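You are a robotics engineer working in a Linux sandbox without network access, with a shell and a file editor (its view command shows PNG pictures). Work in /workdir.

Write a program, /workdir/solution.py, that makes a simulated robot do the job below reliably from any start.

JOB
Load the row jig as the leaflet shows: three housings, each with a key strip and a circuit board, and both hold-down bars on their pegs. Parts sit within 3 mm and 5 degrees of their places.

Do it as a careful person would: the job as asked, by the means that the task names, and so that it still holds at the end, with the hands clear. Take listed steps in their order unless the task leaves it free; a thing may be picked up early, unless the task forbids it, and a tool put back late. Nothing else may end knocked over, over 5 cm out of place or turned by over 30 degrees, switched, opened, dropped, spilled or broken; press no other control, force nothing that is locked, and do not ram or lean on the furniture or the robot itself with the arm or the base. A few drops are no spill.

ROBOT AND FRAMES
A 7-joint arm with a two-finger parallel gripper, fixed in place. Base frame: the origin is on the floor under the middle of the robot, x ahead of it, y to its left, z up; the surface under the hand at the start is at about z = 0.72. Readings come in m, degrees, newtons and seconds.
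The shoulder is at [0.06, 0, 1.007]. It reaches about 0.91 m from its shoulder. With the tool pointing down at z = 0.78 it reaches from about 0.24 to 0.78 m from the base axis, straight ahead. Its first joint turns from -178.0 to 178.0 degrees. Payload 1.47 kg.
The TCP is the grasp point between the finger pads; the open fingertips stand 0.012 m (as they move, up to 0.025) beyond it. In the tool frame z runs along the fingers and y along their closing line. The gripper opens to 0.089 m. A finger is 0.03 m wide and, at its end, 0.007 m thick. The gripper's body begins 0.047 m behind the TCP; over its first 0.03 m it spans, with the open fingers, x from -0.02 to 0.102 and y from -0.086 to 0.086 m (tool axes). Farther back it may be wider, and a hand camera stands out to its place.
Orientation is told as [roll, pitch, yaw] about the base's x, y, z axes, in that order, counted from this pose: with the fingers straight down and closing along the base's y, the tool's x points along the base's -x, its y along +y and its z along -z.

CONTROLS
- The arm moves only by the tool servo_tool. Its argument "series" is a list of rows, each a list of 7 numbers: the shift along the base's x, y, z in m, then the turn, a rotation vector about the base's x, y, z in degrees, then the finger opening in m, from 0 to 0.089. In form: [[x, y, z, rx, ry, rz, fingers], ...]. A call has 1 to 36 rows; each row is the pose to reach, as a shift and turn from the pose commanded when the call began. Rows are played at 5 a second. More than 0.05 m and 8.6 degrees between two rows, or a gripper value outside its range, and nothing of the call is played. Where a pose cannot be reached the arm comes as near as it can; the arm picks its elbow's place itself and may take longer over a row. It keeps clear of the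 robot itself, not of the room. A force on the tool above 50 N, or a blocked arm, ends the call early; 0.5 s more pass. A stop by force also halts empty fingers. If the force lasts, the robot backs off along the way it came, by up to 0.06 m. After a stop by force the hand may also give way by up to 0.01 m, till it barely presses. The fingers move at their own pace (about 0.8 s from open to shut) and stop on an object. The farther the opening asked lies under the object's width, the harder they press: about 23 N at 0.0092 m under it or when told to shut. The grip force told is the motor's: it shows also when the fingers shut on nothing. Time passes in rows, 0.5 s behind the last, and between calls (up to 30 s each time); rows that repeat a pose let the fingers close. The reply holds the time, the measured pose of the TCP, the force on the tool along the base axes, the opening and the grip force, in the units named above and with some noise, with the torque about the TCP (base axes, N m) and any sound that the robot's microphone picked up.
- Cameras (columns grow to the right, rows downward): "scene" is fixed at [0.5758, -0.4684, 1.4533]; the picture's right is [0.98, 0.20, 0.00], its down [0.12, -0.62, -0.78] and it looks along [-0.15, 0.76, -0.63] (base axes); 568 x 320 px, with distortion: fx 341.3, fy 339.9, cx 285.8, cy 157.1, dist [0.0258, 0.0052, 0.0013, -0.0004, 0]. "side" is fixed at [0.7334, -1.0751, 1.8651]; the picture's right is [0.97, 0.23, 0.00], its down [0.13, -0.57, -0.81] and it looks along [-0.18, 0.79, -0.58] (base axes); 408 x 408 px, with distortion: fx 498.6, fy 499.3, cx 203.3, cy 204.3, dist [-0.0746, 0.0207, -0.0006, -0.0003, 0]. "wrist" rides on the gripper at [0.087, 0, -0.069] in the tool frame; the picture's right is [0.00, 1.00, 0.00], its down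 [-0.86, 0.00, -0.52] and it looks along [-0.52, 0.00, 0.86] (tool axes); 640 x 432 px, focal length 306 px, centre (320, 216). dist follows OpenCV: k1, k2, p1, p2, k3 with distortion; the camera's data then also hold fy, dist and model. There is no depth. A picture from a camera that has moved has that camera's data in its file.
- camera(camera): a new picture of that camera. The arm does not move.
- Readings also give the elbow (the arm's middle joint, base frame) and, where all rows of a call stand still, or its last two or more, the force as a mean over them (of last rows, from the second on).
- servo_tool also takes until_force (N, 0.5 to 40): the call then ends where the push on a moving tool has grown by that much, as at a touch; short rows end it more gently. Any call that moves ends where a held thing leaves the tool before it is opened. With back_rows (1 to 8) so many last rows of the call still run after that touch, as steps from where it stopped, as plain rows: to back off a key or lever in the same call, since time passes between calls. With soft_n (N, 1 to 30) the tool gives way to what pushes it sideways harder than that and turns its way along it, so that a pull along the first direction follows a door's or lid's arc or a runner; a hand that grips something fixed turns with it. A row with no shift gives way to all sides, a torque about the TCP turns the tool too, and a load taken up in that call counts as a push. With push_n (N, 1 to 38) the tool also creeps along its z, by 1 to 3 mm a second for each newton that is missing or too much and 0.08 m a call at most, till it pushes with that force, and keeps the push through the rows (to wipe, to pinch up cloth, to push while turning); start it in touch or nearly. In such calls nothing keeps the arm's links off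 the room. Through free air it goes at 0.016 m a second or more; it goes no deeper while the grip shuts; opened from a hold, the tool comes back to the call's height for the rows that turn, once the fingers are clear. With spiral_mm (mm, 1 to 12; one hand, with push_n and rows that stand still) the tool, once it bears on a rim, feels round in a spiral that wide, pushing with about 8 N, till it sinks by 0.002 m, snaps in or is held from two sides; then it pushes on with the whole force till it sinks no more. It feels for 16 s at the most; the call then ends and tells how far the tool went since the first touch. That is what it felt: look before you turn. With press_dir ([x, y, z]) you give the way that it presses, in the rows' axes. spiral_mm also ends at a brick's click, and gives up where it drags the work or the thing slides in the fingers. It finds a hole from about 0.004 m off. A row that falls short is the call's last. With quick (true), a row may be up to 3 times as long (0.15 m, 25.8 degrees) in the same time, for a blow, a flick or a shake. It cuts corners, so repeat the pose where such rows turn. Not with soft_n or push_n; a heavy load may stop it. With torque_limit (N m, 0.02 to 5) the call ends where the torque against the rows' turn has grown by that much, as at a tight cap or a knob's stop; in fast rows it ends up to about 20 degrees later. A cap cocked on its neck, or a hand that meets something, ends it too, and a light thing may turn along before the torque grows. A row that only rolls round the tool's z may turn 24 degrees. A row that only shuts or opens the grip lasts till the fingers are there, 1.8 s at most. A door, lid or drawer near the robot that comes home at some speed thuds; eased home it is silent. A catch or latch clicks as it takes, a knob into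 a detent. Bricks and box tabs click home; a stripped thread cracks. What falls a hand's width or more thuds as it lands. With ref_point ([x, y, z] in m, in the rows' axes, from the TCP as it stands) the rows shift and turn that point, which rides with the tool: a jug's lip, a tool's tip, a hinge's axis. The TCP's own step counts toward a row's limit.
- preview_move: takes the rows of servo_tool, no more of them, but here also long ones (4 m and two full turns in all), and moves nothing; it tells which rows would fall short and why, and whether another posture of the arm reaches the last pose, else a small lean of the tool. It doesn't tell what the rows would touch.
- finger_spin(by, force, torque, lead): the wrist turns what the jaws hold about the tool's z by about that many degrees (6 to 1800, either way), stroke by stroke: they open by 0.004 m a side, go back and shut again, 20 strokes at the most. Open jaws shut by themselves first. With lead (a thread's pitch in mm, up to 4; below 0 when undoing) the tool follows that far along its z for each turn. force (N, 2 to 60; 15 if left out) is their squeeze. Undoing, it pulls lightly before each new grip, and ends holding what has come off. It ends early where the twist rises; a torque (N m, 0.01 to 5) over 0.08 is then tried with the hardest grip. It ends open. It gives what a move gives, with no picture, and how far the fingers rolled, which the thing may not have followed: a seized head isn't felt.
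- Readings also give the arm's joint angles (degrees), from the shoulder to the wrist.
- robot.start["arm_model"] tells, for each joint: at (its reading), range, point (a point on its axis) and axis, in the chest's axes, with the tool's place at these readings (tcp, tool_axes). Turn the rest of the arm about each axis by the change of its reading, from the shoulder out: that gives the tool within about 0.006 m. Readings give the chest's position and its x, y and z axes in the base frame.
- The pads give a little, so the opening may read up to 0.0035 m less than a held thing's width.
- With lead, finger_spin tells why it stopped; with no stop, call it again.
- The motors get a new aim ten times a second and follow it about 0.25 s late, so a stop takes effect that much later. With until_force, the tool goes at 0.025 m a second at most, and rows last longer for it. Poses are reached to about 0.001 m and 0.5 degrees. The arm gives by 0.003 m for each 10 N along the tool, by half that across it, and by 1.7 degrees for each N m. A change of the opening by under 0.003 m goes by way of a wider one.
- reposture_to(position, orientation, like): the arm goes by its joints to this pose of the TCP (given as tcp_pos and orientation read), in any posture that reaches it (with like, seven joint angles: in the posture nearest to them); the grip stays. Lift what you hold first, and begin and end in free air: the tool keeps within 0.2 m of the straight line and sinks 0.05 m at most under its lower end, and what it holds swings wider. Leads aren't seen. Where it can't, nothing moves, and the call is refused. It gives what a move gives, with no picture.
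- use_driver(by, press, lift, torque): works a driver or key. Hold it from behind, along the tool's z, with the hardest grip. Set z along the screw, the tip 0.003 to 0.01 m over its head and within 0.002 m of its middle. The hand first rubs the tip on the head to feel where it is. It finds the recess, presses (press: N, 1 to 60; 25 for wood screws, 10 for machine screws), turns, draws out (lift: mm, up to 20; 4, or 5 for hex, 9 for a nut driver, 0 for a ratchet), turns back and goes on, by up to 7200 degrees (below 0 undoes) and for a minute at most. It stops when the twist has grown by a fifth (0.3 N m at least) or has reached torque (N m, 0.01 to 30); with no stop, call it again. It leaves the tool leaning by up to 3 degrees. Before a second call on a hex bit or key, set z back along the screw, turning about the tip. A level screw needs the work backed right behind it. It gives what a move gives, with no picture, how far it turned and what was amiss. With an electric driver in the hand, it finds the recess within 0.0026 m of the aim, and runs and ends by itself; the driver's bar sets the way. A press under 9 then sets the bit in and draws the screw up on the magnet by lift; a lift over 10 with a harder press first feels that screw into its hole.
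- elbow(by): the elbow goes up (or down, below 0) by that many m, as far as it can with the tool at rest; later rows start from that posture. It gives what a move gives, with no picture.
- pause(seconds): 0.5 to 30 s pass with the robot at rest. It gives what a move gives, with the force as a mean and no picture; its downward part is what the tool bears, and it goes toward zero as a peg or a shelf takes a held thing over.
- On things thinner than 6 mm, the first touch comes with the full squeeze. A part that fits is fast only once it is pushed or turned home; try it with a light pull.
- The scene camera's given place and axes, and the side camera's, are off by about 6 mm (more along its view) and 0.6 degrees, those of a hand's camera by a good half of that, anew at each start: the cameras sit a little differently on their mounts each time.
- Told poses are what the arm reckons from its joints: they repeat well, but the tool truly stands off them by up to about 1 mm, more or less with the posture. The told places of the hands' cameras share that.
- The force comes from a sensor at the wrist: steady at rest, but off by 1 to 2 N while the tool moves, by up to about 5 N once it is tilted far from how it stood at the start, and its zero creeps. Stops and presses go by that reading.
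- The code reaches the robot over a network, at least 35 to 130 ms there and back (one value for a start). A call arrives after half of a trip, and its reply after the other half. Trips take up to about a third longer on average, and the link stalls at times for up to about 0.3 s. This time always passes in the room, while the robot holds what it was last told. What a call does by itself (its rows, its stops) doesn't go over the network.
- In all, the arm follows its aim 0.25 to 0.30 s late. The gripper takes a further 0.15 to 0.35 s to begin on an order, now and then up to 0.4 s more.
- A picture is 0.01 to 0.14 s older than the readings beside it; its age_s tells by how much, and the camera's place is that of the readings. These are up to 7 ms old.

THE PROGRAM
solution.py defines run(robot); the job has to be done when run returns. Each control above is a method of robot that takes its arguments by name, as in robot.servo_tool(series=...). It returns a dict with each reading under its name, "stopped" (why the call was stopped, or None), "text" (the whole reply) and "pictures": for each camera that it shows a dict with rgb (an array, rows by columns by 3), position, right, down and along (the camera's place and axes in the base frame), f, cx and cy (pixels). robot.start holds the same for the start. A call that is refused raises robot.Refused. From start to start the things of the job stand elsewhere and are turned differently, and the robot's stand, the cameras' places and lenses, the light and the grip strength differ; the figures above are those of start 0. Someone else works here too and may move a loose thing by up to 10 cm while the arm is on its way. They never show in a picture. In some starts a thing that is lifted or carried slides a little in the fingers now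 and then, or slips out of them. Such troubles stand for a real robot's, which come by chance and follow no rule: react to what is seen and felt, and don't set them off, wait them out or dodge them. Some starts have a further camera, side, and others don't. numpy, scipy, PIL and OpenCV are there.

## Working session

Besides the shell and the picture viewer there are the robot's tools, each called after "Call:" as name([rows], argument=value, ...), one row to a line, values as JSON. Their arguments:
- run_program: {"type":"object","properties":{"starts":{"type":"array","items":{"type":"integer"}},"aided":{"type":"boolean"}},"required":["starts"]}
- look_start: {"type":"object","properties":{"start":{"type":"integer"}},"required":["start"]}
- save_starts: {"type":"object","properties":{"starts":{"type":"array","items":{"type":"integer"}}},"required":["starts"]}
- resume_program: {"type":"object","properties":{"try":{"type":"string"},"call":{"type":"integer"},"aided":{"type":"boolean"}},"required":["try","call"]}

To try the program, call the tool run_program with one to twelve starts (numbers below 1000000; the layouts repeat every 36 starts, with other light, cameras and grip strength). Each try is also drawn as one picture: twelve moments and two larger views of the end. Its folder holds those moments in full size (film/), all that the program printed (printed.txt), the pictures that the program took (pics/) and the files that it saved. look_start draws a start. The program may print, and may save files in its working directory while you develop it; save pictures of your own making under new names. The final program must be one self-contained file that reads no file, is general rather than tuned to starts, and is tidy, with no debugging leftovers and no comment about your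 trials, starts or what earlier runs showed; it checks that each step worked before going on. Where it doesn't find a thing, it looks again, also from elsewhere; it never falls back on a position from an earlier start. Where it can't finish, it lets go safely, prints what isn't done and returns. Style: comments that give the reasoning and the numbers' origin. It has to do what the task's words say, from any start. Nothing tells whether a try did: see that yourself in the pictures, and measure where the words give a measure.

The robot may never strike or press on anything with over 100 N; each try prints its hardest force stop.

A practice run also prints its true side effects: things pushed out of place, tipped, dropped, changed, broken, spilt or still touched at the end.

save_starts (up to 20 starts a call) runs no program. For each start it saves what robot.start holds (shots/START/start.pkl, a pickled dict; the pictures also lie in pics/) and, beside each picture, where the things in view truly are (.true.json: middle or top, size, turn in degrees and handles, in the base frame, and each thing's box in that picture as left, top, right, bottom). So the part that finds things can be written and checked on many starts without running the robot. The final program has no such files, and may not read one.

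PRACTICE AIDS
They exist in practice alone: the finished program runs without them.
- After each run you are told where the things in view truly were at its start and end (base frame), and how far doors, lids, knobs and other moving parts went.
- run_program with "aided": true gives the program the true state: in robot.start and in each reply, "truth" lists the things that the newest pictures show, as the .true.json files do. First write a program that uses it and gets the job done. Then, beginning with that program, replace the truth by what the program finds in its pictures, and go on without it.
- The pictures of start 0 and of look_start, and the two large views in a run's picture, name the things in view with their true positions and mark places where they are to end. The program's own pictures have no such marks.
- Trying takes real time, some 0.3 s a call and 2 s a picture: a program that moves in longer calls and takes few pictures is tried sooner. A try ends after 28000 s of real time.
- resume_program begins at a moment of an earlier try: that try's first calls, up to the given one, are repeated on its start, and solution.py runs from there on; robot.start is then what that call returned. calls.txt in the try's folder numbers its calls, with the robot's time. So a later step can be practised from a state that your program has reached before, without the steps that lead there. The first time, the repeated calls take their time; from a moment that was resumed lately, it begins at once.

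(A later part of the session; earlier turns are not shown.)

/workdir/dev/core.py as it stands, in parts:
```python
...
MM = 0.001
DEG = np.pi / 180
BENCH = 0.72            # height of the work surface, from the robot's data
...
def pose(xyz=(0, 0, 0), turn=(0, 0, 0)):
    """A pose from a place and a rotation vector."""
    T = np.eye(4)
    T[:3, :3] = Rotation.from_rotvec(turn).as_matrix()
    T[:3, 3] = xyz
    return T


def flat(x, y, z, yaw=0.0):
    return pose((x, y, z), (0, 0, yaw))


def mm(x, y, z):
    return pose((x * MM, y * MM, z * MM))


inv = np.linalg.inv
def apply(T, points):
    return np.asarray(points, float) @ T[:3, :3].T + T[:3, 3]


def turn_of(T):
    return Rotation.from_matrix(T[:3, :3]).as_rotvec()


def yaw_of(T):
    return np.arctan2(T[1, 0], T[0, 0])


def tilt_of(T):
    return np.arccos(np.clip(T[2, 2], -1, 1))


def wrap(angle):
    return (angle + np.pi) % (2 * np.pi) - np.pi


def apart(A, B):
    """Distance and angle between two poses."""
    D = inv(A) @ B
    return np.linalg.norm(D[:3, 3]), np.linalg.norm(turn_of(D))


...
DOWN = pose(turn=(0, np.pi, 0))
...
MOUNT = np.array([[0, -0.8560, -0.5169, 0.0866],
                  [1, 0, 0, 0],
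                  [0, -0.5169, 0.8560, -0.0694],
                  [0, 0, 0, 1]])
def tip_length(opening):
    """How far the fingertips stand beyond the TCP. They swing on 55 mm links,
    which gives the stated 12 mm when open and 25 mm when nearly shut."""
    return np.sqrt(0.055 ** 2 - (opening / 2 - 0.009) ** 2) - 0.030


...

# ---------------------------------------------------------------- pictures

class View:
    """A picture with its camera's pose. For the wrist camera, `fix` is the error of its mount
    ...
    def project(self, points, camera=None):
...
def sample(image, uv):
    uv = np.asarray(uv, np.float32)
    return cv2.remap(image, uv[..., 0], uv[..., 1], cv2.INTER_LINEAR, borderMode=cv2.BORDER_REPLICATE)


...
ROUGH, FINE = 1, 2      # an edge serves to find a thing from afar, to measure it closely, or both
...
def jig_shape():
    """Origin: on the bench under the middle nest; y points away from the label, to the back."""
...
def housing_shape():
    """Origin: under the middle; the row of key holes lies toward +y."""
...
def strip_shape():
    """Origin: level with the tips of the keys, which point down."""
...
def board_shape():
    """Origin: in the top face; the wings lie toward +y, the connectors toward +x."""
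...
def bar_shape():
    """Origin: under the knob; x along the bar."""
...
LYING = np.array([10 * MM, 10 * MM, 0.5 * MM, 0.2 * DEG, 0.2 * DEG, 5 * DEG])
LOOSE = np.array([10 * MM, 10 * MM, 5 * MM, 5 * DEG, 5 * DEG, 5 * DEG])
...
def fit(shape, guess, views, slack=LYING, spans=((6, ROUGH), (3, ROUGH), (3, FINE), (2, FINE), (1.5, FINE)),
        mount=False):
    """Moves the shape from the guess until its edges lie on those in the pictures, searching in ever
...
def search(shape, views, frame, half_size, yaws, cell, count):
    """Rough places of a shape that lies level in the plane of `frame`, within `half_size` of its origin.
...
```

```bash
cd /workdir/dev; cat >> core.py <<'E'


def masked(views, things):
    """The views with these (shape, pose) things standing in the way."""
    views = [copy.copy(view) for view in views]
    for view in views:
        view.blockers = view.blockers + [(T, shape.boxes) for shape, T in things]
    return views


NEAR = ((4, FINE), (3, FINE), (2, FINE), (1.5, FINE))
FAR = ((10, ROUGH), (6, ROUGH), (6, FINE), (4, FINE), (3, FINE), (2, FINE), (1.5, FINE))


def refit(shape, guess, views, slack, good, tries):
    """A fit near the guess; while that scores less than `good`, wider ones from scattered guesses."""
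    scatter = np.random.default_rng(0).normal(size=(tries, 6)) * slack * np.linspace(0, 0.7, tries)[:, None]
    best = fit(shape, guess, views, slack, NEAR)
    for k, d in enumerate(scatter):
        if best.score >= good:
            break
        start = (best.pose if k % 2 else guess) @ pose(d[:3], d[3:])
        best = max(best, fit(shape, start, views, slack, FAR), key=lambda f: f.score)
    return best


# ---------------------------------------------------------------- room to move

def faces(boxes, step):
    """Points on the two z faces of boxes."""
    points = []
    for x0, x1, y0, y1, z0, z1 in boxes:
        x, y = (np.linspace(a, b, int((b - a) / step) + 2) for a, b in ((x0, x1), (y0, y1)))
        points.append(np.stack(np.meshgrid(x, y, (z0, z1)), -1).reshape(-1, 3))
    return np.vstack(points)


def finger_points(opening):
    """The fingers' ends and the steps by which they thicken, in the tool frame."""
    w, tip = opening / 2 / MM, tip_length(opening) / MM
    return np.array([(x, side * (w + y), tip - up) for x in np.linspace(-15, 15, 11) for side in (-1, 1)
                     for y, up in ((0, 0), (3.5, 0), (7, 0), (10, 14), (13, 16), (19, 38), (25, 38))]) * MM


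# The lower face of the gripper's body and camera, from the robot's data.
BODY = np.array([(x, y, -47) for x in np.linspace(-20, 102, 13) for y in np.linspace(-86, 86, 18)]) * MM


class Relief:
    """How high the known things stand over the bench, on a 1 mm grid round the jig."""

    HALF = np.array([800, 400])

    def __init__(self, jig, things, margin=1):
        self.back = inv(jig)
        self.height = np.zeros(2 * self.HALF + 1, np.float32)
        for shape, T in things:
            points = apply(self.back @ T, faces(shape.boxes, 1.5 * MM))
            np.maximum.at(self.height, self.cells(points), np.float32(points[:, 2]))
        self.height = cv2.dilate(self.height, np.ones((2 * margin + 1,) * 2))

    def cells(self, points):
        return tuple(np.clip(np.rint(points[:, :2] / MM).astype(int) + self.HALF, 0, 2 * self.HALF).T)

    def depth(self, T, points):
        """By how much a body at T, given by points on it, has to rise to be clear."""
        points = apply(self.back @ T, points)
        return (self.height[self.cells(points)] - points[:, 2]).max()
E
cat > arm.py <<'E'


# ---------------------------------------------------------------- the arm

OPEN = 0.089
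SHOULDER = np.array([0.06, 0, 1.007])
ABOVE_ALL = BENCH + 0.12        # the TCP's height at which the fingers pass over a bar on top of the pegs


def azimuth(T):
    return np.arctan2(T[1, 3] - SHOULDER[1], T[0, 3] - SHOULDER[0])


def stretch(T):
    """How far the wrist is from the shoulder, as a share of the straight arm's 0.649 m.
    By the arm's model the wrist lies 0.247 m behind the TCP and 0.076 m beside the tool's axis."""
    flange = T[:3, 3] - 0.247 * T[:3, 2] - SHOULDER
    along = flange @ T[:3, 2]
    return np.hypot(along, np.linalg.norm(flange - along * T[:3, 2]) - 0.076) / 0.649


def roll_joint(T):
    """The last joint's angle for a tool that points down, with the elbow upright."""
    return wrap(azimuth(T) - yaw_of(T))


def raised(T, by):
    return flat(0, 0, by) @ T


def leg(A, B, step):
    """Poses along the straight way from A to B, at most `step` and 8 degrees apart."""
    shift, turn = B[:3, 3] - A[:3, 3], turn_of(B @ inv(A))
    count = int(max(np.linalg.norm(shift) / step, np.linalg.norm(turn) / (8 * DEG))) + 1
    return [pose(A[:3, 3] + share * shift, share * turn) @ pose(turn=turn_of(A))
            for share in np.arange(1, count + 1) / count]


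def halfway(A, B):
    """The middle between two tool poses, turning the way on which the last joint stays in its range."""
    turn = wrap(azimuth(B) - azimuth(A)) - (roll_joint(B) - roll_joint(A))
    return pose((A[:3, 3] + B[:3, 3]) / 2, (0, 0, turn / 2)) @ pose(turn=turn_of(A))


def eye_pose(point, heading, height, slant):
    """The tool pose at which the camera sees the point from `height` away, leaning by `slant`
    toward `heading`. The tool's x points that way too; at a slant of 31 degrees the tool is upright."""
    camera = (flat(*point, heading) @ pose(turn=(0, slant, 0)) @ flat(0, 0, height, -np.pi / 2)
              @ pose(turn=(np.pi, 0, 0)))
    return camera @ inv(MOUNT)


class Arm:
    """Moves the tool to poses in the base frame, and keeps the newest readings."""

    def __init__(self, robot):
        self.robot = robot
        self.grip = OPEN
        self.fix, self.gain = np.eye(4), np.ones(3)
        self.note(robot.start)

    def note(self, reply):
        self.tool = pose(reply['tcp_pos'], Rotation.from_euler('xyz', reply['orientation'], True).as_rotvec()) @ DOWN
        self.opening = reply['opening']
        self.joints = np.array(reply['joint angles'])
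        self.stopped = reply['stopped']

    def move(self, *targets, grip=None, step=0.04, hold=2, **options):
        """Goes along straight legs, `step` a row, and tells whether it got there.
        Rows count from the measured pose, so a lag of the joints behind their aim cancels."""
        self.grip = self.grip if grip is None else float(np.clip(grip, 0, OPEN))
        path = [self.tool]
        for target in targets:
            path += leg(path[-1], target, step)
        while len(path) > 1:
            start, part, path = path[0], path[1:34], path[33:]
            part += [part[-1]] * (hold if len(path) < 2 else 0)
            rows = [[*(T[:3, 3] - start[:3, 3]), *(turn_of(T @ inv(start)) / DEG), self.grip] for T in part]
            self.note(self.robot.servo_tool(series=np.array(rows).tolist(), **options))
            if self.stopped:
                return False
        return apart(self.tool, targets[-1])[0] < 5 * MM

    def settle(self, T, points, within):
        """Nudges the tool until these points of it are within so much, sideways, of where T has them.
        Each move misses by a few tenths of a millimetre of its own, so only a share of the miss is made up."""
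        for _ in range(5):
            if np.linalg.norm((apply(self.tool, points) - apply(T, points))[:, :2], axis=1).max() < within:
                break
            miss = inv(self.tool) @ T
            self.move(self.tool @ pose(0.7 * miss[:3, 3], 0.7 * turn_of(miss)))

    def fingers(self, opening):
        self.move(self.tool, grip=opening, hold=0)

    def swing(self, T):
        """Goes through free air by the joints, into the posture with the elbow upright."""
        like = [azimuth(T) / DEG, 0, 0, 110, 0, 70, roll_joint(T) / DEG]
        orientation = Rotation.from_matrix((T @ inv(DOWN))[:3, :3]).as_euler('xyz', True)
        self.note(self.robot.reposture_to(position=T[:3, 3].tolist(), orientation=orientation.tolist(),
                                          like=np.array(like).tolist()))
        self.note(self.robot.pause(seconds=0.5))

    def travel(self, T, grip=OPEN):
        """Takes the empty hand up, across above everything on the bench, and down to T."""
        start, end = (raised(P, max(0, ABOVE_ALL - P[2, 3])) for P in (self.tool, T))
        if start[2, 3] > self.tool[2, 3] + 0.02:
            self.move(start, hold=0)
        arrived = self.move(halfway(start, end), end, T, grip=grip)
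        if not arrived or abs(self.joints[2]) > 50:
            # The arm has wound itself up on the way. A swing may sink by 0.05 m, so it is made that much higher.
            self.move(raised(self.tool, max(0, ABOVE_ALL + 0.05 - self.tool[2, 3])), hold=0)
            try:
                self.swing(raised(end, max(0, ABOVE_ALL + 0.05 - end[2, 3])))
            except self.robot.Refused:
                return False
            arrived = self.move(T)
        return arrived

    def look(self):
        return View(self.robot.camera(camera='wrist')['pictures']['wrist'], self.opening, self.fix, self.gain)
E
cat > job.py <<'E'


# ---------------------------------------------------------------- the parts and their places

# A way to take a part, in its frame and in mm: where the fingertips go, the heading of the tool's x,
# the width between the pads, the gap a side on the way down, by how much the tips may end too high,
# and how much this grip is disliked.
Grip = namedtuple('Grip', 'x y z yaw width gap spare cost')

# lies: the usual height of its origin when loose; half: half its length; alike: looks the same when turned
# by 180 degrees; sure, good: scores from which a fit is believed, and is not bettered by trying on;
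# entry: from how high above its place it can first touch the jig.
Kind = namedtuple('Kind', 'name shape grips lies half alike sure good entry')

JIG = jig_shape()
HOUSING = Kind('housing', housing_shape(),
               # Beyond 55 mm from the middle the fingers would meet the nest's guides.
               [Grip(x, 0, 3, 0, 69.5, 6, 8, abs(x) / 30) for x in (0, -25, 25, -50, 50)],
               lies=0, half=0.125, alike=False, sure=0.55, good=0.7, entry=0.022)
STRIP = Kind('key strip', strip_shape(),
             # Held off the middle, its far end can be set into the housing before it is let go.
             [Grip(x, 0, 1.5, 0, 16, 4.5, 4.5, abs(abs(x) - 30) / 20) for x in (-30, 30, -45, 45, -10, 10, -58, 58)],
             lies=0.011, half=0.0656, alike=True, sure=0.6, good=0.8, entry=0.008)
BOARD = Kind('circuit board', board_shape(),
             # By its edges; by the connectors only where the fingers have no room beside it.
             [Grip(x, 0, -7, 0, 59, 4, 3, abs(x) / 10) for x in (0, -12, 12, -25, 25)]
             + [Grip(49.5, -4, 1, np.pi / 2, 7, 5, 2.5, 6)],
             lies=0.017, half=0.0735, alike=False, sure=0.45, good=0.7, entry=0.004)
BAR = Kind('hold-down bar', bar_shape(), [Grip(0, 0, 11.5, 0, 18, 11, 8, 0)],
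           lies=0, half=0.143, alike=True, sure=0.7, good=0.8, entry=0.027)

# A part's place: in the frame of the jig, or of the housing in the seat `base`.
Seat = namedtuple('Seat', 'name kind base offset')


def leaflet():
    """The places in the leaflet's order: housings, strips, boards, bars."""
    rows = {'front': -88, 'middle': 0, 'back': 88}
    seats = [Seat(f'{row} housing', HOUSING, None, mm(0, y, 10.2)) for row, y in rows.items()]
    seats += [Seat(f'{row} key strip', STRIP, f'{row} housing', mm(0, 21.2, 3.5)) for row in rows]
    seats += [Seat(f'{row} circuit board', BOARD, f'{row} housing', mm(0, 1.4, 16)) for row in rows]
    return seats + [Seat(f'{side} hold-down bar', BAR, None, mm(x, -0.8, 31.2) @ flat(0, 0, 0, np.pi / 2))
                    for side, x in (('left', -93.5), ('right', 93.5))]


class Part:
    """A part as last seen. It is in `doubt` once something may have moved it."""

    def __init__(self, kind, T):
        self.kind, self.pose = kind, T
        self.seat = None
        self.doubt = False

    def face(self, T):
        """Counts a part that looks the same both ways as pointing the way of T."""
        if self.kind.alike and self.pose[:3, 0] @ T[:3, 0] < 0:
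            self.pose = self.pose @ flat(0, 0, 0, np.pi)

    def is_at(self, T):
        """Whether a part of this kind at T would have to be this very one."""
        D = inv(self.pose) @ T
        return abs(D[0, 3]) < 1.5 * self.kind.half and abs(D[1, 3]) < 7 * MM and abs(D[2, 3]) < 10 * MM

    def ends(self):
        return np.array([(-self.kind.half, 0, 0), (self.kind.half, 0, 0)])


def hand(grip, flip, pitch, roll):
    """The tool's pose in the part's frame. A leaning hand is raised so that its lowest corner keeps the depth."""
    rise = 15 * abs(np.sin(pitch)) + grip.width / 2 * abs(np.sin(roll))
    return (mm(grip.x, grip.y, grip.z + rise) @ flat(0, 0, 0, grip.yaw + flip * np.pi) @ pose(turn=(roll, 0, 0))
            @ pose(turn=(0, pitch, 0)) @ flat(0, 0, tip_length(grip.width * MM), np.pi) @ DOWN)


class Mishap(Exception):
    """A step did not work; the part has to be looked for and taken anew."""


# ---------------------------------------------------------------- the job

# How a part may lie after a fall, and how it may sit in the fingers without and with a slide.
FALLEN = np.array([8 * MM, 8 * MM, 10 * MM, 14 * DEG, 10 * DEG, 5 * DEG])
FIRM = np.array([0.4 * MM, 0.7 * MM, 0.4 * MM, 0.7 * DEG, 0.5 * DEG, 0.7 * DEG])
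SLID = np.array([6 * MM, 1 * MM, 5 * MM, 2 * DEG, 6 * DEG, 1 * DEG])
# The arm's own error from one posture to another is up to 1 mm.
KNOWN = np.array([0.6 * MM, 0.6 * MM, 0.4 * MM, 0.1 * DEG, 0.1 * DEG, 0.15 * DEG])


class Job:
    def __init__(self, robot):
        self.robot = robot
        self.arm = Arm(robot)
        self.seats = leaflet()
        self.jig = None
        self.parts = []
        self.homes = []         # (kind, pose) where parts lay at first: free places, once these are gone
        self.failed = []        # tool poses of grips that did not work
        self.held = None        # the pose, in the tool frame, of the part in the fingers
        self.width = 0

    def things(self, but=()):
        return [(JIG, self.jig)] + [(p.kind.shape, p.pose) for p in self.parts if p not in but]

    def part_in(self, name):
        return next((p for p in self.parts if p.seat == name), None)

    def place_of(self, seat):
        if seat.base is None:
            return self.jig @ seat.offset
        # A housing lies flat on the jig; only its play in the nest is taken from the pictures.
        T = inv(self.jig) @ self.part_in(seat.base).pose
        return self.jig @ flat(T[0, 3], T[1, 3], 10.2 * MM, yaw_of(T)) @ seat.offset

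    def sits(self, part, seat):
        """The job allows 3 mm and 5 degrees; the rest is kept for the error of measuring."""
        place = self.place_of(seat)
        part.face(place)
        distance, angle = apart(part.pose, place)
        return distance < 2.2 * MM and angle < 3.5 * DEG

    # ------------------------------------------------------------ looking

    def find_jig(self):
        """Finds the jig, and from four views of it the hand camera's mounting error and colour cast."""
        arm = self.arm
        guesses = [T for name, picture in self.robot.start['pictures'].items() if name != 'wrist'
                   for _, T in search(JIG, [View(picture)], flat(0.2, 0, BENCH), (0.6, 0.8),
                                      np.arange(0, 90, 3) * DEG, 6 * MM, 1)]
        # Failing these, the hand camera goes round the bench within the arm's reach.
        guesses += [flat(0, 0, BENCH, a * DEG) @ flat(0.5, 0, 0) for a in (0, 25, -25, 50, -50, 75, -75)]
        for guess in guesses:
            if not arm.travel(eye_pose(guess[:3, 3], azimuth(guess), 0.34, 12 * DEG)):
                continue
            views = [arm.look()]
            T = search(JIG, views, flat(*guess[:3, 3]), (0.15, 0.15), np.arange(0, 180, 2) * DEG, 3 * MM, 1)[0][1]
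            best = max((fit(JIG, T @ flat(0, 0, 0, k * np.pi / 2), views, LOOSE, FAR) for k in range(4)),
                       key=lambda f: f.score)
            if best.score < 0.55:
                continue
            T = flat(*best.pose[:2, 3], BENCH, yaw_of(best.pose))
            for turn, height, slant in ((0, 0.23, 31), (90, 0.26, 8), (180, 0.23, 31)):
                arm.travel(eye_pose(T[:3, 3], yaw_of(T) + turn * DEG, height, slant * DEG))
                views.append(arm.look())
            # The label faces the robot; from afar the jig looks nearly the same when turned round.
            best = fit(JIG, T, views, LYING, ((12, ROUGH),) + FAR, mount=True)
            if best.score > 0.65:
                self.jig = best.pose
                arm.fix = inv(views[0].told) @ views[0].camera
                plate = apply(self.jig, np.array(list(product(range(-50, 51, 10), range(-50, 101, 10), [10]))) * MM)
                arm.gain = 170 / np.median(sample(views[0].rgb, views[0].project(plate)[None])[0], 0)
                return True
        return False

    def look_at(self, T, height, shifts):
        """Pictures of a place from `height` above, the camera shifted by (along, across) the jig's rows."""
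        u, v, _ = (inv(self.jig) @ T)[:3, 3]
        point = self.jig @ flat(u, min(v, 0.09), 0.015)      # no nearer to the leaflet behind the jig
        options = [[flat(*self.jig[:3, :2] @ shift) @ eye_pose(point[:3, 3], heading, height, slant * DEG)
                    for shift in shifts]
                   for heading in (yaw_of(self.arm.tool), azimuth(point)) for slant in (10, 20, 0, 30, -15)]
        poses = min(options, key=lambda poses: sum(
            max(0, abs(stretch(P) - 0.65) - 0.3) + max(0, abs(roll_joint(P)) - 2.2) for P in poses))
        views = []
        for P in poses:
            self.arm.travel(P)
            views.append(self.arm.look())
        return views

    def look_round(self, T, height=0.22):
        """Three views from the corners of a triangle, which give heights and tilts too."""
        return self.look_at(T, height, np.array([(0.055, -0.03), (0, 0.05), (-0.055, -0.03)]))

    def scan(self, kind, views, centre, half_size, heights, count):
        """Replaces what is known of the loose parts of a kind in this region by what the views show."""
        region = flat(*centre[:2, 3], BENCH, yaw_of(self.jig))
        self.parts = [p for p in self.parts if p.kind is not kind or p.seat
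                      or (np.abs((inv(region) @ p.pose)[:2, 3]) > half_size).any()]
        yaws = np.arange(0, 360 if kind is BOARD else 180, 2) * DEG
        rough = sorted((hit for z in heights
                        for hit in search(kind.shape, views, raised(region, z), half_size, yaws, 2 * MM, count)),
                       key=lambda hit: -hit[0])
        views = masked(views, self.things(but=[p for p in self.parts if p.doubt or p.kind is kind]))
        fits = []
        for score, T in rough:
            if score < 0.2 or any(f.score >= kind.good and Part(kind, f.pose).is_at(T) for f in fits):
                continue
            ways = [T, T @ flat(0, 0, 0, np.pi)] if kind is HOUSING else [T]
            best = max((refit(kind.shape, way, views, LOOSE, kind.good, 1) for way in ways), key=lambda f: f.score)
            if best.score < kind.good and score > 0.3:
                best = max([best] + [refit(kind.shape, way, views, FALLEN, kind.good, 6) for way in ways],
                           key=lambda f: f.score)
            fits.append(best)
        for f in sorted(fits, key=lambda f: -f.score):
            if f.score >= kind.sure and not any(p.kind is kind and p.is_at(f.pose) for p in self.parts):
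                self.parts.append(Part(kind, f.pose))

    def sweep(self, kinds, thorough):
        """Looks along the whole bench, to both sides of the jig."""
        stations = np.arange(-0.42, 0.5, 0.18)
        if (inv(self.jig) @ self.arm.tool)[0, 3] > 0:
            stations = stations[::-1]
        views = [view for u in stations for view in self.look_at(
            self.jig @ flat(u, 0, 0), 0.32, np.array([(0, -0.05), (0, 0.05)] if thorough else [(0, 0)]))]
        for kind in kinds:
            heights = np.array([2, 14, 26, 38]) * MM if thorough else [kind.lies]
            self.scan(kind, views, self.jig, (0.64, 0.26), heights, 7)

    def recheck(self, part):
        """Measures a part where it should be; if it is not there, searches the surroundings."""
        views = self.look_round(part.pose)
        found = refit(part.kind.shape, part.pose, masked(views, self.things(but=[part])), LOOSE, part.kind.good, 3)
        if found.score >= part.kind.good:
            part.pose, part.doubt = found.pose, False
        else:
            self.scan(part.kind, views, part.pose, (0.15, 0.15), np.array([2, 14, 26, 38]) * MM, 4)

    def nearest(self, kind, T):
        """The loose part of this kind that lies nearest to T, as just seen; None if there is none to be found."""
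        swept = False
        while True:
            loose = [p for p in self.parts if p.kind is kind and not p.seat]
            part = min(loose, key=lambda p: apart(p.pose, T)[0], default=None)
            if part and part.doubt:
                self.recheck(part)
            elif part or swept:
                return part
            else:
                self.sweep([kind], thorough=True)
                swept = True

    def inspect(self):
        """Looks whether the seated parts still sit; a strip is passed over once a board covers it."""
        views = self.look_round(self.jig, 0.25)
        for seat in self.seats:
            part = self.part_in(seat.name)
            if part and not any(self.part_in(s.name) for s in self.seats if s.kind is not seat.kind and (
                    s.base == seat.name or s.kind is BOARD and s.base == seat.base)):
                found = refit(part.kind.shape, part.pose, masked(views, self.things(but=[part])), LOOSE,
                              part.kind.good, 2)
                part.pose = found.pose if found.score >= part.kind.sure else part.pose
                if found.score < part.kind.sure or not self.sits(part, seat):
                    part.seat, part.doubt = None, True

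    # ------------------------------------------------------------ taking

    def choose_grip(self, part, place):
        """The grip that has room and is within reach, both where the part lies and at its place."""
        relief = Relief(self.jig, self.things(but=[part]))
        options = []
        for grip, flip, pitch, roll in product(part.kind.grips, (0, 1), (0, -10, -20, -30, 10, 20, 30), (0, -5, 5)):
            G = hand(grip, flip, pitch * DEG, roll * DEG)
            take, leave = part.pose @ G, place @ G
            shut, wide = grip.width * MM, (grip.width + 2 * grip.gap) * MM
            short = max(0, relief.depth(take, np.vstack([finger_points(shut), finger_points(wide), BODY])) + 0.5 * MM)
            body = apply(inv(self.jig) @ take, BODY)
            cost = grip.cost + abs(pitch) / 8 + abs(roll) / 2 + 3 * short / (grip.spare * MM)
            cost += 20 * (short > grip.spare * MM) + 50 * (body[:, 2].min() < 0.042)
            cost += 40 * max(0, body[:, 1].max() - 0.2)                     # the leaflet
            cost += max(0, relief.depth(leave, finger_points(shut))) / (4 * MM)
            cost += max(0, G[:3, 3] @ G[:3, 0]) / 0.02                      # the camera belongs over the longer end
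            for T in (take, raised(take, 0.05), leave):
                cost += 100 * max(0, stretch(T) - 0.96) + 50 * (stretch(T) > 0.992)
                cost += max(0, abs(roll_joint(T)) - 115 * DEG) / (20 * DEG)
            cost += sum(3 for T in self.failed if np.abs(T - take).max() < 0.02 and apart(T, take)[0] < 6 * MM)
            options.append((cost, grip, G, min(short, grip.spare * MM)))
        return min(options, key=lambda option: option[0])[1:]

    def pick(self, part, place):
        arm, kind = self.arm, part.kind
        grip, G, short = self.choose_grip(part, place)
        wide = (grip.width + 2 * grip.gap) * MM

        def above(height):
            return part.pose @ flat(0, 0, height) @ G

        # The part may have been moved meanwhile, so it is measured once more from right above.
        arrived = arm.travel(raised(above(0.015), 0.04), wide)
        found = refit(kind.shape, part.pose, masked([arm.look()], self.things(but=[part])), LYING, kind.good, 2)
        part.doubt = True
        if found.score < kind.sure:
            raise Mishap('it is not where it was')
        part.pose = found.pose
        self.failed.append(above(0))
        clear = (grip.spare + 8) * MM
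        if not (arrived and arm.move(above(clear), until_force=5)):
            raise Mishap('the hand does not get to it')
        arm.settle(above(clear), finger_points(wide), 1.2 * MM)
        arm.move(above(short), step=3 * MM, until_force=3)
        short = (inv(part.pose) @ arm.tool)[2, 3] - G[2, 3]
        if short > (grip.spare + 0.5) * MM:
            raise Mishap('the fingers meet something')
        # 12 mm under the width gives the full grip force.
        arm.fingers((grip.width - 12) * MM)
        if abs(arm.opening - grip.width * MM) > 3.5 * MM:
            arm.fingers(wide)
            raise Mishap('the fingers did not close on it')
        # Closing centres the part between the pads; along them it stays where it was seen.
        miss = (inv(arm.tool) @ above(0))[:3, 3] * (1, 0, 1)
        self.held, self.width = pose(miss) @ inv(G), arm.opening
        taken = arm.tool
        self.hold(part, raised(taken, 0.02), step=0.01)
        if not self.watch(part):
            self.hold(part, taken, until_force=3)
            self.let_go()
            raise Mishap('it does not sit right in the fingers')
        self.failed.pop()

    def hold(self, part, *targets, **options):
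        """A move with a part in the fingers, which close further if it is gone."""
        arrived = self.arm.move(*targets, **options)
        self.check_hold(part)
        return arrived

    def check_hold(self, part):
        part.pose = self.arm.tool @ self.held
        if self.arm.opening < self.width - 3.5 * MM:
            self.held = None
            raise Mishap('it slipped out of the fingers')

    def watch(self, part):
        """Measures how the part sits in the fingers; gives the view, or None if it isn't made out."""
        kind, view = part.kind, self.arm.look()
        self.check_hold(part)
        guess = view.tool @ self.held
        found = fit(kind.shape, guess, [view], FIRM, NEAR)
        slid = refit(kind.shape, guess, [view], SLID, kind.good, 0 if found.score >= kind.good else 16)
        if slid.score > found.score + 0.06:
            found = slid
        if found.score < kind.sure:
            return None
        self.held, part.pose = inv(view.tool) @ found.pose, found.pose
        return view

    def let_go(self):
        """Opens by just 3 mm a side, since the fingers stand close to other things, and rises clear."""
        self.arm.fingers(self.width + 6 * MM)
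        self.held = None
        self.arm.move(raised(self.arm.tool, 0.035), step=0.015, hold=0)

    # ------------------------------------------------------------ carrying and placing

    def carry(self, part, goal):
        """Brings the part over the goal, just high enough, so that nothing comes to harm if it slips.
        It first goes across to the goal's row and then along it, and so passes over no other row."""
        start, end = inv(self.jig) @ part.pose, inv(self.jig) @ goal
        (u, v), (u_end, v_end) = start[:2, 3], end[:2, 3]

        def at(x, y, like):
            return self.jig @ pose((x, y, 0), turn_of(like)) @ inv(self.held)

        way = [at(u, v, start)]
        if abs(u - u_end) > 0.06:
            u = np.clip(u, -0.35, 0.35)
        if apart(start, end)[1] > 30 * DEG:
            # A wide turn is made level with the jig's middle, away from the leaflet and the robot.
            first, last = at(u, 0, start), at(u, 0, end)
            way += [first, self.turned(first, last), last]
        if abs(u - u_end) > 0.06:
            way.append(at(u, v_end - 0.02 * (part.kind is STRIP), end))
            way.append(at(u_end, v_end - 0.02 * (part.kind is STRIP), end))
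        way.append(at(u_end, v_end, end))
        relief = Relief(self.jig, self.things(but=[part]), margin=3)
        points = np.vstack([apply(self.held, faces(part.kind.shape.boxes, 5 * MM)), finger_points(self.width), BODY])
        needed = max(relief.depth(T, points) for A, B in zip(way, way[1:]) for T in leg(A, B, 4 * MM))
        # The parts' rest, which isn't in the relief, is 15 mm high; 8 mm allow for a slide in the fingers.
        height = max(needed + 8 * MM, 0.027, end[2, 3] + part.kind.entry)
        way = [raised(T, height) for T in way]
        if not self.hold(part, *way, step=0.03):
            raise Mishap('the way is blocked')

    def turned(self, A, B):
        """Half of the turn from A to B, made about the held part's middle."""
        T = halfway(A, B)
        return flat(*((A @ self.held)[:3, 3] - (T @ self.held)[:3, 3])) @ T

    def release_pose(self, part, place):
        """Where the part is to be let go. Fingers that stand over a housing's rim can't bring it all the way
        down: a board then falls the last centimetre flat, and a strip is tipped so that its far keys are in."""
        relief = Relief(self.jig, self.things(but=[part]))
        points = apply(inv(self.held), finger_points(self.width))
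        if part.kind is STRIP:
            side = -np.sign(points[:, 0].mean())
            pivot = mm(side * 65.6, 0, 7)
            for angle in np.arange(0, 20, 0.5) * DEG:
                T = place @ mm(-side * 0.5, 0, 1) @ pivot @ pose(turn=(0, side * angle, 0)) @ inv(pivot)
                if relief.depth(T, points) < -2 * MM:
                    return T
        depth = relief.depth(place, points)
        return raised(place, depth + 2.5 * MM if depth > 0 else 0)

    def put(self, part, seat):
        """Lowers the carried part into its place. It is measured in one picture with what it goes into,
        so that the errors of arm and camera cancel. Tells whether it got there."""
        arm, kind = self.arm, part.kind
        base = self.part_in(seat.base) if seat.base else None
        shape, known = (base.kind.shape, self.place_of(seat) @ inv(seat.offset)) if base else (JIG, self.jig)
        descents = 0
        for _ in range(12):
            view = self.watch(part)
            if not view:
                return False
            others = [(p.kind.shape, p.pose) for p in self.parts if p is not base]
            seen = fit(shape, known, masked([view], others), KNOWN, NEAR[1:])
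            goal = self.release_pose(part, (seen.pose if seen.score > 0.5 else known) @ seat.offset)
            if tilt_of(goal @ inv(self.held) @ DOWN) > 40 * DEG:
                return False
            miss = apply(part.pose, part.ends()) - apply(goal, part.ends())
            aside, high = np.linalg.norm(miss[:, :2], axis=1).max(), miss[:, 2]
            if descents and aside < 1.5 * MM and high.max() < 2.5 * MM:
                return True
            gate = raised(goal, kind.entry) @ inv(self.held)
            if aside < 1 * MM and np.abs(high - kind.entry).max() < 2.5 * MM:
                if descents == 3:
                    return False
                descents += 1
                self.hold(part, raised(goal, -1 * MM) @ inv(self.held), step=3 * MM, until_force=4)
            else:
                if high.min() < kind.entry - 3 * MM:
                    self.hold(part, raised(arm.tool, kind.entry - high.min()), step=0.01, hold=0)
                self.hold(part, gate, step=0.01, until_force=5)
                arm.settle(gate, apply(self.held, part.ends()), 0.6 * MM)
        return False

    def lay_aside(self, part):
        """Sets the part down on a free place where one of its kind lay, to be taken anew."""
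        homes = [T for kind, T in self.homes if kind is part.kind]
        relief = Relief(self.jig, self.things(but=[part]), margin=5)
        points = faces(part.kind.shape.boxes, 5 * MM)
        home = min(homes, key=lambda T: 20 * max(0, relief.depth(T, points)) + apart(T, part.pose)[0]
                   + 10 * max(0, stretch(T @ inv(self.held)) - 0.97), default=part.pose)
        if part.pose[:3, 0] @ home[:3, 0] < 0:
            home = home @ flat(0, 0, 0, np.pi)
        self.carry(part, home)
        self.hold(part, home @ inv(self.held), step=4 * MM, until_force=3)
        self.let_go()

    # ------------------------------------------------------------ the whole

    def fill(self, seat):
        """Brings a part into the seat, and again after each mishap, until the pictures show it there."""
        near = self.place_of(seat)
        for _ in range(14):
            part = self.nearest(seat.kind, near)
            if part is None:
                return False
            if self.sits(part, seat):
                part.seat = seat.name
                return True
            try:
                self.pick(part, self.place_of(seat))
                self.carry(part, self.release_pose(part, self.place_of(seat)))
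                if self.put(part, seat):
                    self.let_go()
                    part.pose = self.place_of(seat)
                else:
                    self.lay_aside(part)
            except Mishap as mishap:
                print(f'{seat.name}: {mishap}')
                self.set_down()
            near, part.doubt = part.pose, True
        return False

    def set_down(self):
        """Lowers whatever is still in the fingers until it bears, and lets go."""
        if self.held is not None:
            self.arm.move(raised(self.arm.tool, BENCH - (self.arm.tool @ self.held)[2, 3]), step=4 * MM, until_force=3)
            self.let_go()

    def load(self):
        """Fills the seats in order, looking over the jig after each of the leaflet's steps."""
        self.sweep([HOUSING, STRIP, BOARD, BAR], thorough=False)
        self.homes = [(p.kind, p.pose) for p in self.parts]
        for _ in range(2 * len(self.seats)):
            seat = next((s for s in self.seats if not self.part_in(s.name)), None)
            if seat is None or not self.fill(seat):
                break
            if all(self.part_in(s.name) for s in self.seats if s.kind is seat.kind):
                self.inspect()


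def run(robot):
    job = Job(robot)
    try:
        if job.find_jig():
            job.load()
        else:
            print('The jig was not found.')
    except robot.Refused as refusal:
        print(f'The robot refused a move: {refusal}')
    job.set_down()
    job.arm.move(raised(job.arm.tool, max(0, ABOVE_ALL + 0.08 - job.arm.tool[2, 3])))
    missing = [seat.name for seat in job.seats if not job.part_in(seat.name)]
    print(f'Not in place: {", ".join(missing)}.' if missing else 'The jig is loaded.')
E
cat > trace.py <<'E'


# ======== dev tracing ========
import builtins, pickle, time as _time
_calls = [0]
_job = [None]
def log(*a):
    with open('log.txt', 'a') as f: f.write('[%d] ' % _calls[0] + ' '.join(map(str, a)) + '\n')
def print(*a):
    log('PRINT', *a); builtins.print(*a)
def show(T):
    return ' '.join('%.1f' % v for v in np.r_[T[:3,3]*1000, Rotation.from_matrix(T[:3,:3]).as_euler('xyz',degrees=True)])
def loc(T):
    j = _job[0].jig
    return '(' + show(T if j is None else inv(j) @ T) + ')'
def wrapm(cls, name, before=None, after=None):
    f = getattr(cls, name)
    def g(self, *a, **k):
        t = _time.process_time()
        if before: before(self, *a, **k)
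        r = f(self, *a, **k)
        if after: after(self, r, _time.process_time() - t, *a, **k)
        return r
    setattr(cls, name, g)
_last = [None]
def _note(self, r, t, reply):
    _last[0] = reply
    if reply['stopped']: log('    STOP', reply['stopped'][:70], 'F', reply['contact_force'], 'g', reply['opening'], 'J', reply['joint angles'])
wrapm(Arm, 'note', after=_note)
class _R:
    def __init__(self, r): self._r = r; self.start = r.start; self.Refused = r.Refused
    def __getattr__(self, n):
        f = getattr(self._r, n)
        def g(**k):
            _calls[0] += 1
            r = f(**k)
            if n == 'camera':
                _pics.append(dict(call=_calls[0], opening=r['opening'], truth=r.get('truth')))
            return r
        return g
_pics = []
def _state(self):
    return dict(jig=self.jig, fix=self.arm.fix, gain=self.arm.gain, parts=[(p.kind.name, p.pose, p.seat, p.doubt) for p in self.parts],
                homes=[(k.name, T) for k, T in self.homes], held=self.held, width=self.width, call=_calls[0], npic=len(_pics))
_states = []
wrapm(Arm, 'swing', before=lambda s, T: log('    swing', 'J', s.joints.tolist()))
wrapm(Job, 'find_jig', after=lambda s, r, t: log('jig', r, r and show(s.jig), 'fix', show(s.arm.fix), s.arm.gain.round(2), 'cpu %.1f' % t))
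def _scan0(s, kind, views, centre, half, heights, count):
    _states.append(dict(_state(s), what='scan', kind=kind.name, n=len(views), centre=centre, half=half, heights=heights))
def _scan(s, r, t, kind, views, centre, *a):
    log('  scan', kind.name, 'cpu %.1f' % t, [loc(p.pose) for p in s.parts if p.kind is kind and not p.seat])
wrapm(Job, 'scan', _scan0, _scan)
_refit = refit
_verbose = [False]
def refit(shape, guess, views, slack, good, tries):
    f = _refit(shape, guess, views, slack, good, tries)
    if _verbose[0]: log('      fit %.2f seen %.2f' % (f.score, f.seen), loc(f.pose), 'd', show(inv(guess) @ f.pose))
    return f
def _on(*a, **k): _verbose[0] = True
def _off(*a, **k): _verbose[0] = False
for _n in ('recheck', 'inspect', 'pick'): wrapm(Job, _n, _on)
wrapm(Job, 'scan', _off)
wrapm(Job, 'recheck', before=lambda s, p: log('  recheck', p.kind.name, loc(p.pose)))
wrapm(Job, 'inspect', before=lambda s: log('inspect'))
wrapm(Job, 'sweep', before=lambda s, k, thorough: log('sweep', thorough))
def _fill0(s, seat):
    log('FILL', seat.name, 't', _last[0]['time_s']); _states.append(dict(_state(s), what='fill', seat=seat.name))
wrapm(Job, 'fill', _fill0, lambda s, r, t, seat: log('DONE', seat.name, r, r and show(inv(s.place_of(seat)) @ s.part_in(seat.name).pose)))
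def _pick0(s, p, place): _states.append(dict(_state(s), what='pick'))
wrapm(Job, 'pick', _pick0)
wrapm(Job, 'choose_grip', after=lambda s, r, t, p, place: log('  grip', loc(p.pose), tuple(r[0])[:5], show(r[1] @ DOWN), 'short %.1f' % (r[2] * 1000), 'stretch %.3f' % stretch(p.pose @ r[1])))
def _watch0(s, p): _verbose[0] = False; s._h = s.held
def _watch(s, r, t, p): log('    watch', bool(r), loc(p.pose), 'slide', show(inv(s._h) @ s.held), 'g', s.arm.opening, 'J3,7', s.arm.joints[[2, 6]].tolist())
wrapm(Job, 'watch', _watch0, _watch)
wrapm(Job, 'put', after=lambda s, r, t, p, seat: log('  put', r, show(inv(s.place_of(seat)) @ p.pose)))
wrapm(Job, 'lay_aside', before=lambda s, p: log('  LAY ASIDE'))
_run = run
def run(robot):
    init = Job.__init__
    def i(self, r): init(self, r); _job[0] = self
    Job.__init__ = i
    try:
        _run(_R(robot))
    finally:
        log('end t', _last[0]['time_s'], 'cpu %.0f' % _time.process_time())
        pickle.dump(dict(states=_states, pics=_pics, end=_state(_job[0])), open('trace.pkl', 'wb'))
E
cat > mk.sh <<'E'
#!/bin/sh
cd /workdir/dev
cat core.py arm.py job.py "$@" > ../solution.py && python3 -m py_compile ../solution.py && wc -l ../solution.py
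E
chmod +x mk.sh; ./mk.sh trace.py; python3 - <<'E'
import sys; sys.path.insert(0,'/workdir')
from solution import *
def P(p,o): return pose(p,Rotation.from_euler('xyz',o,True).as_rotvec())@DOWN
print(stretch(P([0.3633, 0.2648, 0.876],[-0.1, 31.1, -135.2])),stretch(P([0.3946, 0.3021, 0.9588],[-0.1, 21.0, -138.1])),stretch(P([0.3887, 0.2907, 0.7918],[0,0,-45])))
E
```

```text
1187 ../solution.py
0.3302513281207666 0.5085864439220986 0.5611654457320707
```

Call:
run_program(starts=[11,5])

```text
start 11: the program crashed; ended at 6 s after 2 calls; force stops 0; side effects: none; picture: runs/013_start11/film.png
truly, at the start (base frame, m): control panel housing middle [0.316, 0.264, 0.735], turned -97.0 degrees; rubber key strip middle [0.505, -0.331, 0.735], turned -89.0 degrees; display circuit board middle [0.292, -0.332, 0.738], turned -91.0 degrees; control panel housing middle [0.434, 0.239, 0.735], turned -92.0 degrees; rubber key strip middle [0.538, -0.333, 0.735], turned -90.0 degrees; display circuit board middle [0.37, -0.332, 0.738], turned -89.0 degrees; control panel housing middle [0.535, 0.263, 0.735], turned 93.0 degrees; rubber key strip middle [0.572, -0.335, 0.735], turned -90.0 degrees; display circuit board middle [0.448, -0.332, 0.738], turned -91.0 degrees; hold-down bar middle [0.415, -0.479, 0.735], turned -80.0 degrees; hold-down bar middle [0.413, -0.562, 0.735], turned 92.0 degrees; foam parts rest middle [0.42, -0.333, 0.727], turned -90.0 degrees
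truly, at the end (base frame, m): control panel housing middle [0.316, 0.264, 0.735], turned -97.0 degrees; rubber key strip middle [0.505, -0.331, 0.735], turned -89.0 degrees; display circuit board middle [0.292, -0.332, 0.738], turned -91.0 degrees; control panel housing middle [0.434, 0.239, 0.735], turned -92.0 degrees; rubber key strip middle [0.538, -0.333, 0.735], turned -90.0 degrees; display circuit board middle [0.37, -0.332, 0.738], turned -89.0 degrees; control panel housing middle [0.535, 0.263, 0.735], turned 93.0 degrees; rubber key strip middle [0.572, -0.335, 0.735], turned -90.0 degrees; display circuit board middle [0.448, -0.332, 0.738], turned -91.0 degrees; hold-down bar middle [0.415, -0.479, 0.735], turned -80.0 degrees; hold-down bar middle [0.413, -0.562, 0.735], turned 92.0 degrees; leaflet middle [0.729, -0.07, 0.853], turned -90.0 degrees; foam parts rest middle [0.42, -0.333, 0.727], turned -90.0 degrees
Traceback (most recent call last):
  File "solution.py", line 1184, in run
    _run(_R(robot))
    ~~~~^^^^^^^^^^^
  File "solution.py", line 1092, in run
    if job.find_jig():
       ~~~~~~~~~~~~^^
  File "solution.py", line 1122, in g
    r = f(self, *a, **k)
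  File "solution.py", line 742, in find_jig
    views = [arm.look()]
             ~~~~~~~~^^
  File "solution.py", line 608, in look
    return View(self.robot.camera(camera='wrist')['pictures']['wrist'], self.opening, self.fix, self.gain)
                ~~~~~~~~~~~~~~~~~^^^^^^^^^^^^^^^^
  File "solution.py", line 1139, in g
    _pics.append(dict(call=_calls[0], opening=r['opening'], truth=r.get('truth')))
                                              ~^^^^^^^^^^^
KeyError: 'opening'

start 5: the program crashed; ended at 5 s after 2 calls; force stops 0; side effects: none; picture: runs/013_start5/film.png
truly, at the start (base frame, m): control panel housing middle [0.085, 0.438, 0.735], turned -50.0 degrees; rubber key strip middle [0.637, 0.172, 0.735], turned -47.0 degrees; display circuit board middle [0.482, 0.028, 0.738], turned -48.0 degrees; control panel housing middle [0.161, 0.52, 0.735], turned -48.0 degrees; rubber key strip middle [0.663, 0.193, 0.735], turned -48.0 degrees; display circuit board middle [0.539, 0.08, 0.738], turned -46.0 degrees; control panel housing middle [0.238, 0.607, 0.735], turned -36.0 degrees; rubber key strip middle [0.689, 0.215, 0.735], turned -47.0 degrees; display circuit board middle [0.597, 0.133, 0.738], turned -48.0 degrees; hold-down bar middle [0.652, 0.027, 0.735], turned -45.0 degrees; hold-down bar middle [0.757, -0.046, 0.735], turned 117.0 degrees; foam parts rest middle [0.576, 0.113, 0.727], turned -47.0 degrees
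truly, at the end (base frame, m): control panel housing middle [0.085, 0.438, 0.735], turned -50.0 degrees; rubber key strip middle [0.637, 0.172, 0.735], turned -47.0 degrees; display circuit board middle [0.482, 0.028, 0.738], turned -48.0 degrees; control panel housing middle [0.161, 0.52, 0.735], turned -48.0 degrees; rubber key strip middle [0.663, 0.193, 0.735], turned -48.0 degrees; display circuit board middle [0.539, 0.08, 0.738], turned -46.0 degrees; control panel housing middle [0.238, 0.607, 0.735], turned -36.0 degrees; rubber key strip middle [0.689, 0.215, 0.735], turned -47.0 degrees; display circuit board middle [0.597, 0.133, 0.738], turned -48.0 degrees; hold-down bar middle [0.652, 0.027, 0.735], turned -45.0 degrees; hold-down bar middle [0.757, -0.046, 0.735], turned 117.0 degrees; leaflet middle [0.537, 0.555, 0.853], turned -44.0 degrees; foam parts rest middle [0.576, 0.113, 0.727], turned -47.0 degrees
Traceback (most recent call last):
  File "solution.py", line 1184, in run
    _run(_R(robot))
    ~~~~^^^^^^^^^^^
  File "solution.py", line 1092, in run
    if job.find_jig():
       ~~~~~~~~~~~~^^
  File "solution.py", line 1122, in g
    r = f(self, *a, **k)
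  File "solution.py", line 742, in find_jig
    views = [arm.look()]
             ~~~~~~~~^^
  File "solution.py", line 608, in look
    return View(self.robot.camera(camera='wrist')['pictures']['wrist'], self.opening, self.fix, self.gain)
                ~~~~~~~~~~~~~~~~~^^^^^^^^^^^^^^^^
  File "solution.py", line 1139, in g
    _pics.append(dict(call=_calls[0], opening=r['opening'], truth=r.get('truth')))
                                              ~^^^^^^^^^^^
KeyError: 'opening'
```

```bash
cd /workdir/dev; sed -i "s/opening=r\['opening'\], truth/opening=_job[0].arm.opening, truth/" trace.py; wc -l core.py arm.py job.py; ./mk.sh trace.py
```

```text
  487 core.py
  121 arm.py
  493 job.py
 1101 total
1187 ../solution.py
```

Call:
run_program(starts=[11])

```text
start 11: the program ran to its end; ended at 617 s after 403 calls; force stops 0; side effects: none; picture: runs/014_start11/film.png
truly, at the start (base frame, m): control panel housing middle [0.316, 0.264, 0.735], turned -97.0 degrees; rubber key strip middle [0.505, -0.331, 0.735], turned -89.0 degrees; display circuit board middle [0.292, -0.332, 0.738], turned -91.0 degrees; control panel housing middle [0.434, 0.239, 0.735], turned -92.0 degrees; rubber key strip middle [0.538, -0.333, 0.735], turned -90.0 degrees; display circuit board middle [0.37, -0.332, 0.738], turned -89.0 degrees; control panel housing middle [0.535, 0.263, 0.735], turned 93.0 degrees; rubber key strip middle [0.572, -0.335, 0.735], turned -90.0 degrees; display circuit board middle [0.448, -0.332, 0.738], turned -91.0 degrees; hold-down bar middle [0.415, -0.479, 0.735], turned -80.0 degrees; hold-down bar middle [0.413, -0.562, 0.735], turned 92.0 degrees; foam parts rest middle [0.42, -0.333, 0.727], turned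 -90.0 degrees
truly, at the end (base frame, m): control panel housing middle [0.52, -0.07, 0.745], turned -90.0 degrees; rubber key strip middle [0.364, -0.071, 0.737], turned -90.0 degrees; display circuit board middle [0.292, -0.332, 0.738], turned -91.0 degrees; control panel housing middle [0.343, -0.071, 0.745], turned -90.0 degrees; rubber key strip middle [0.454, -0.07, 0.741], turned -88.0 degrees; display circuit board middle [0.37, -0.332, 0.738], turned -89.0 degrees; control panel housing middle [0.431, -0.07, 0.745], turned -90.0 degrees; rubber key strip middle [0.572, -0.335, 0.735], turned -90.0 degrees; display circuit board middle [0.448, -0.332, 0.738], turned -91.0 degrees; hold-down bar middle [0.415, -0.479, 0.735], turned -80.0 degrees; hold-down bar middle [0.413, -0.562, 0.735], turned 92.0 degrees; leaflet middle [0.729, -0.07, 0.853], turned -90.0 degrees; foam parts rest middle [0.42, -0.333, 0.727], turned -90.0 degrees
truly, parts that move: mailer left inner wall turns from 90 (shut) to 0 (open) degrees: 0 at the start, 0 to 0 on the way, 0 at the end
middle key strip: the fingers did not close on it
middle key strip: the fingers meet something
middle key strip: the fingers meet something
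middle key strip: the fingers meet something
middle key strip: the fingers meet something
middle key strip: the fingers meet something
middle key strip: the fingers meet something
middle key strip: the fingers meet something
middle key strip: the fingers meet something
middle key strip: the fingers did not close on it
middle key strip: the fingers meet something
middle key strip: the fingers meet something
middle key strip: the fingers meet something
Not in place: middle key strip, back key strip, front circuit board, middle circuit board, back circuit board, left hold-down bar, right hold-down bar.
```

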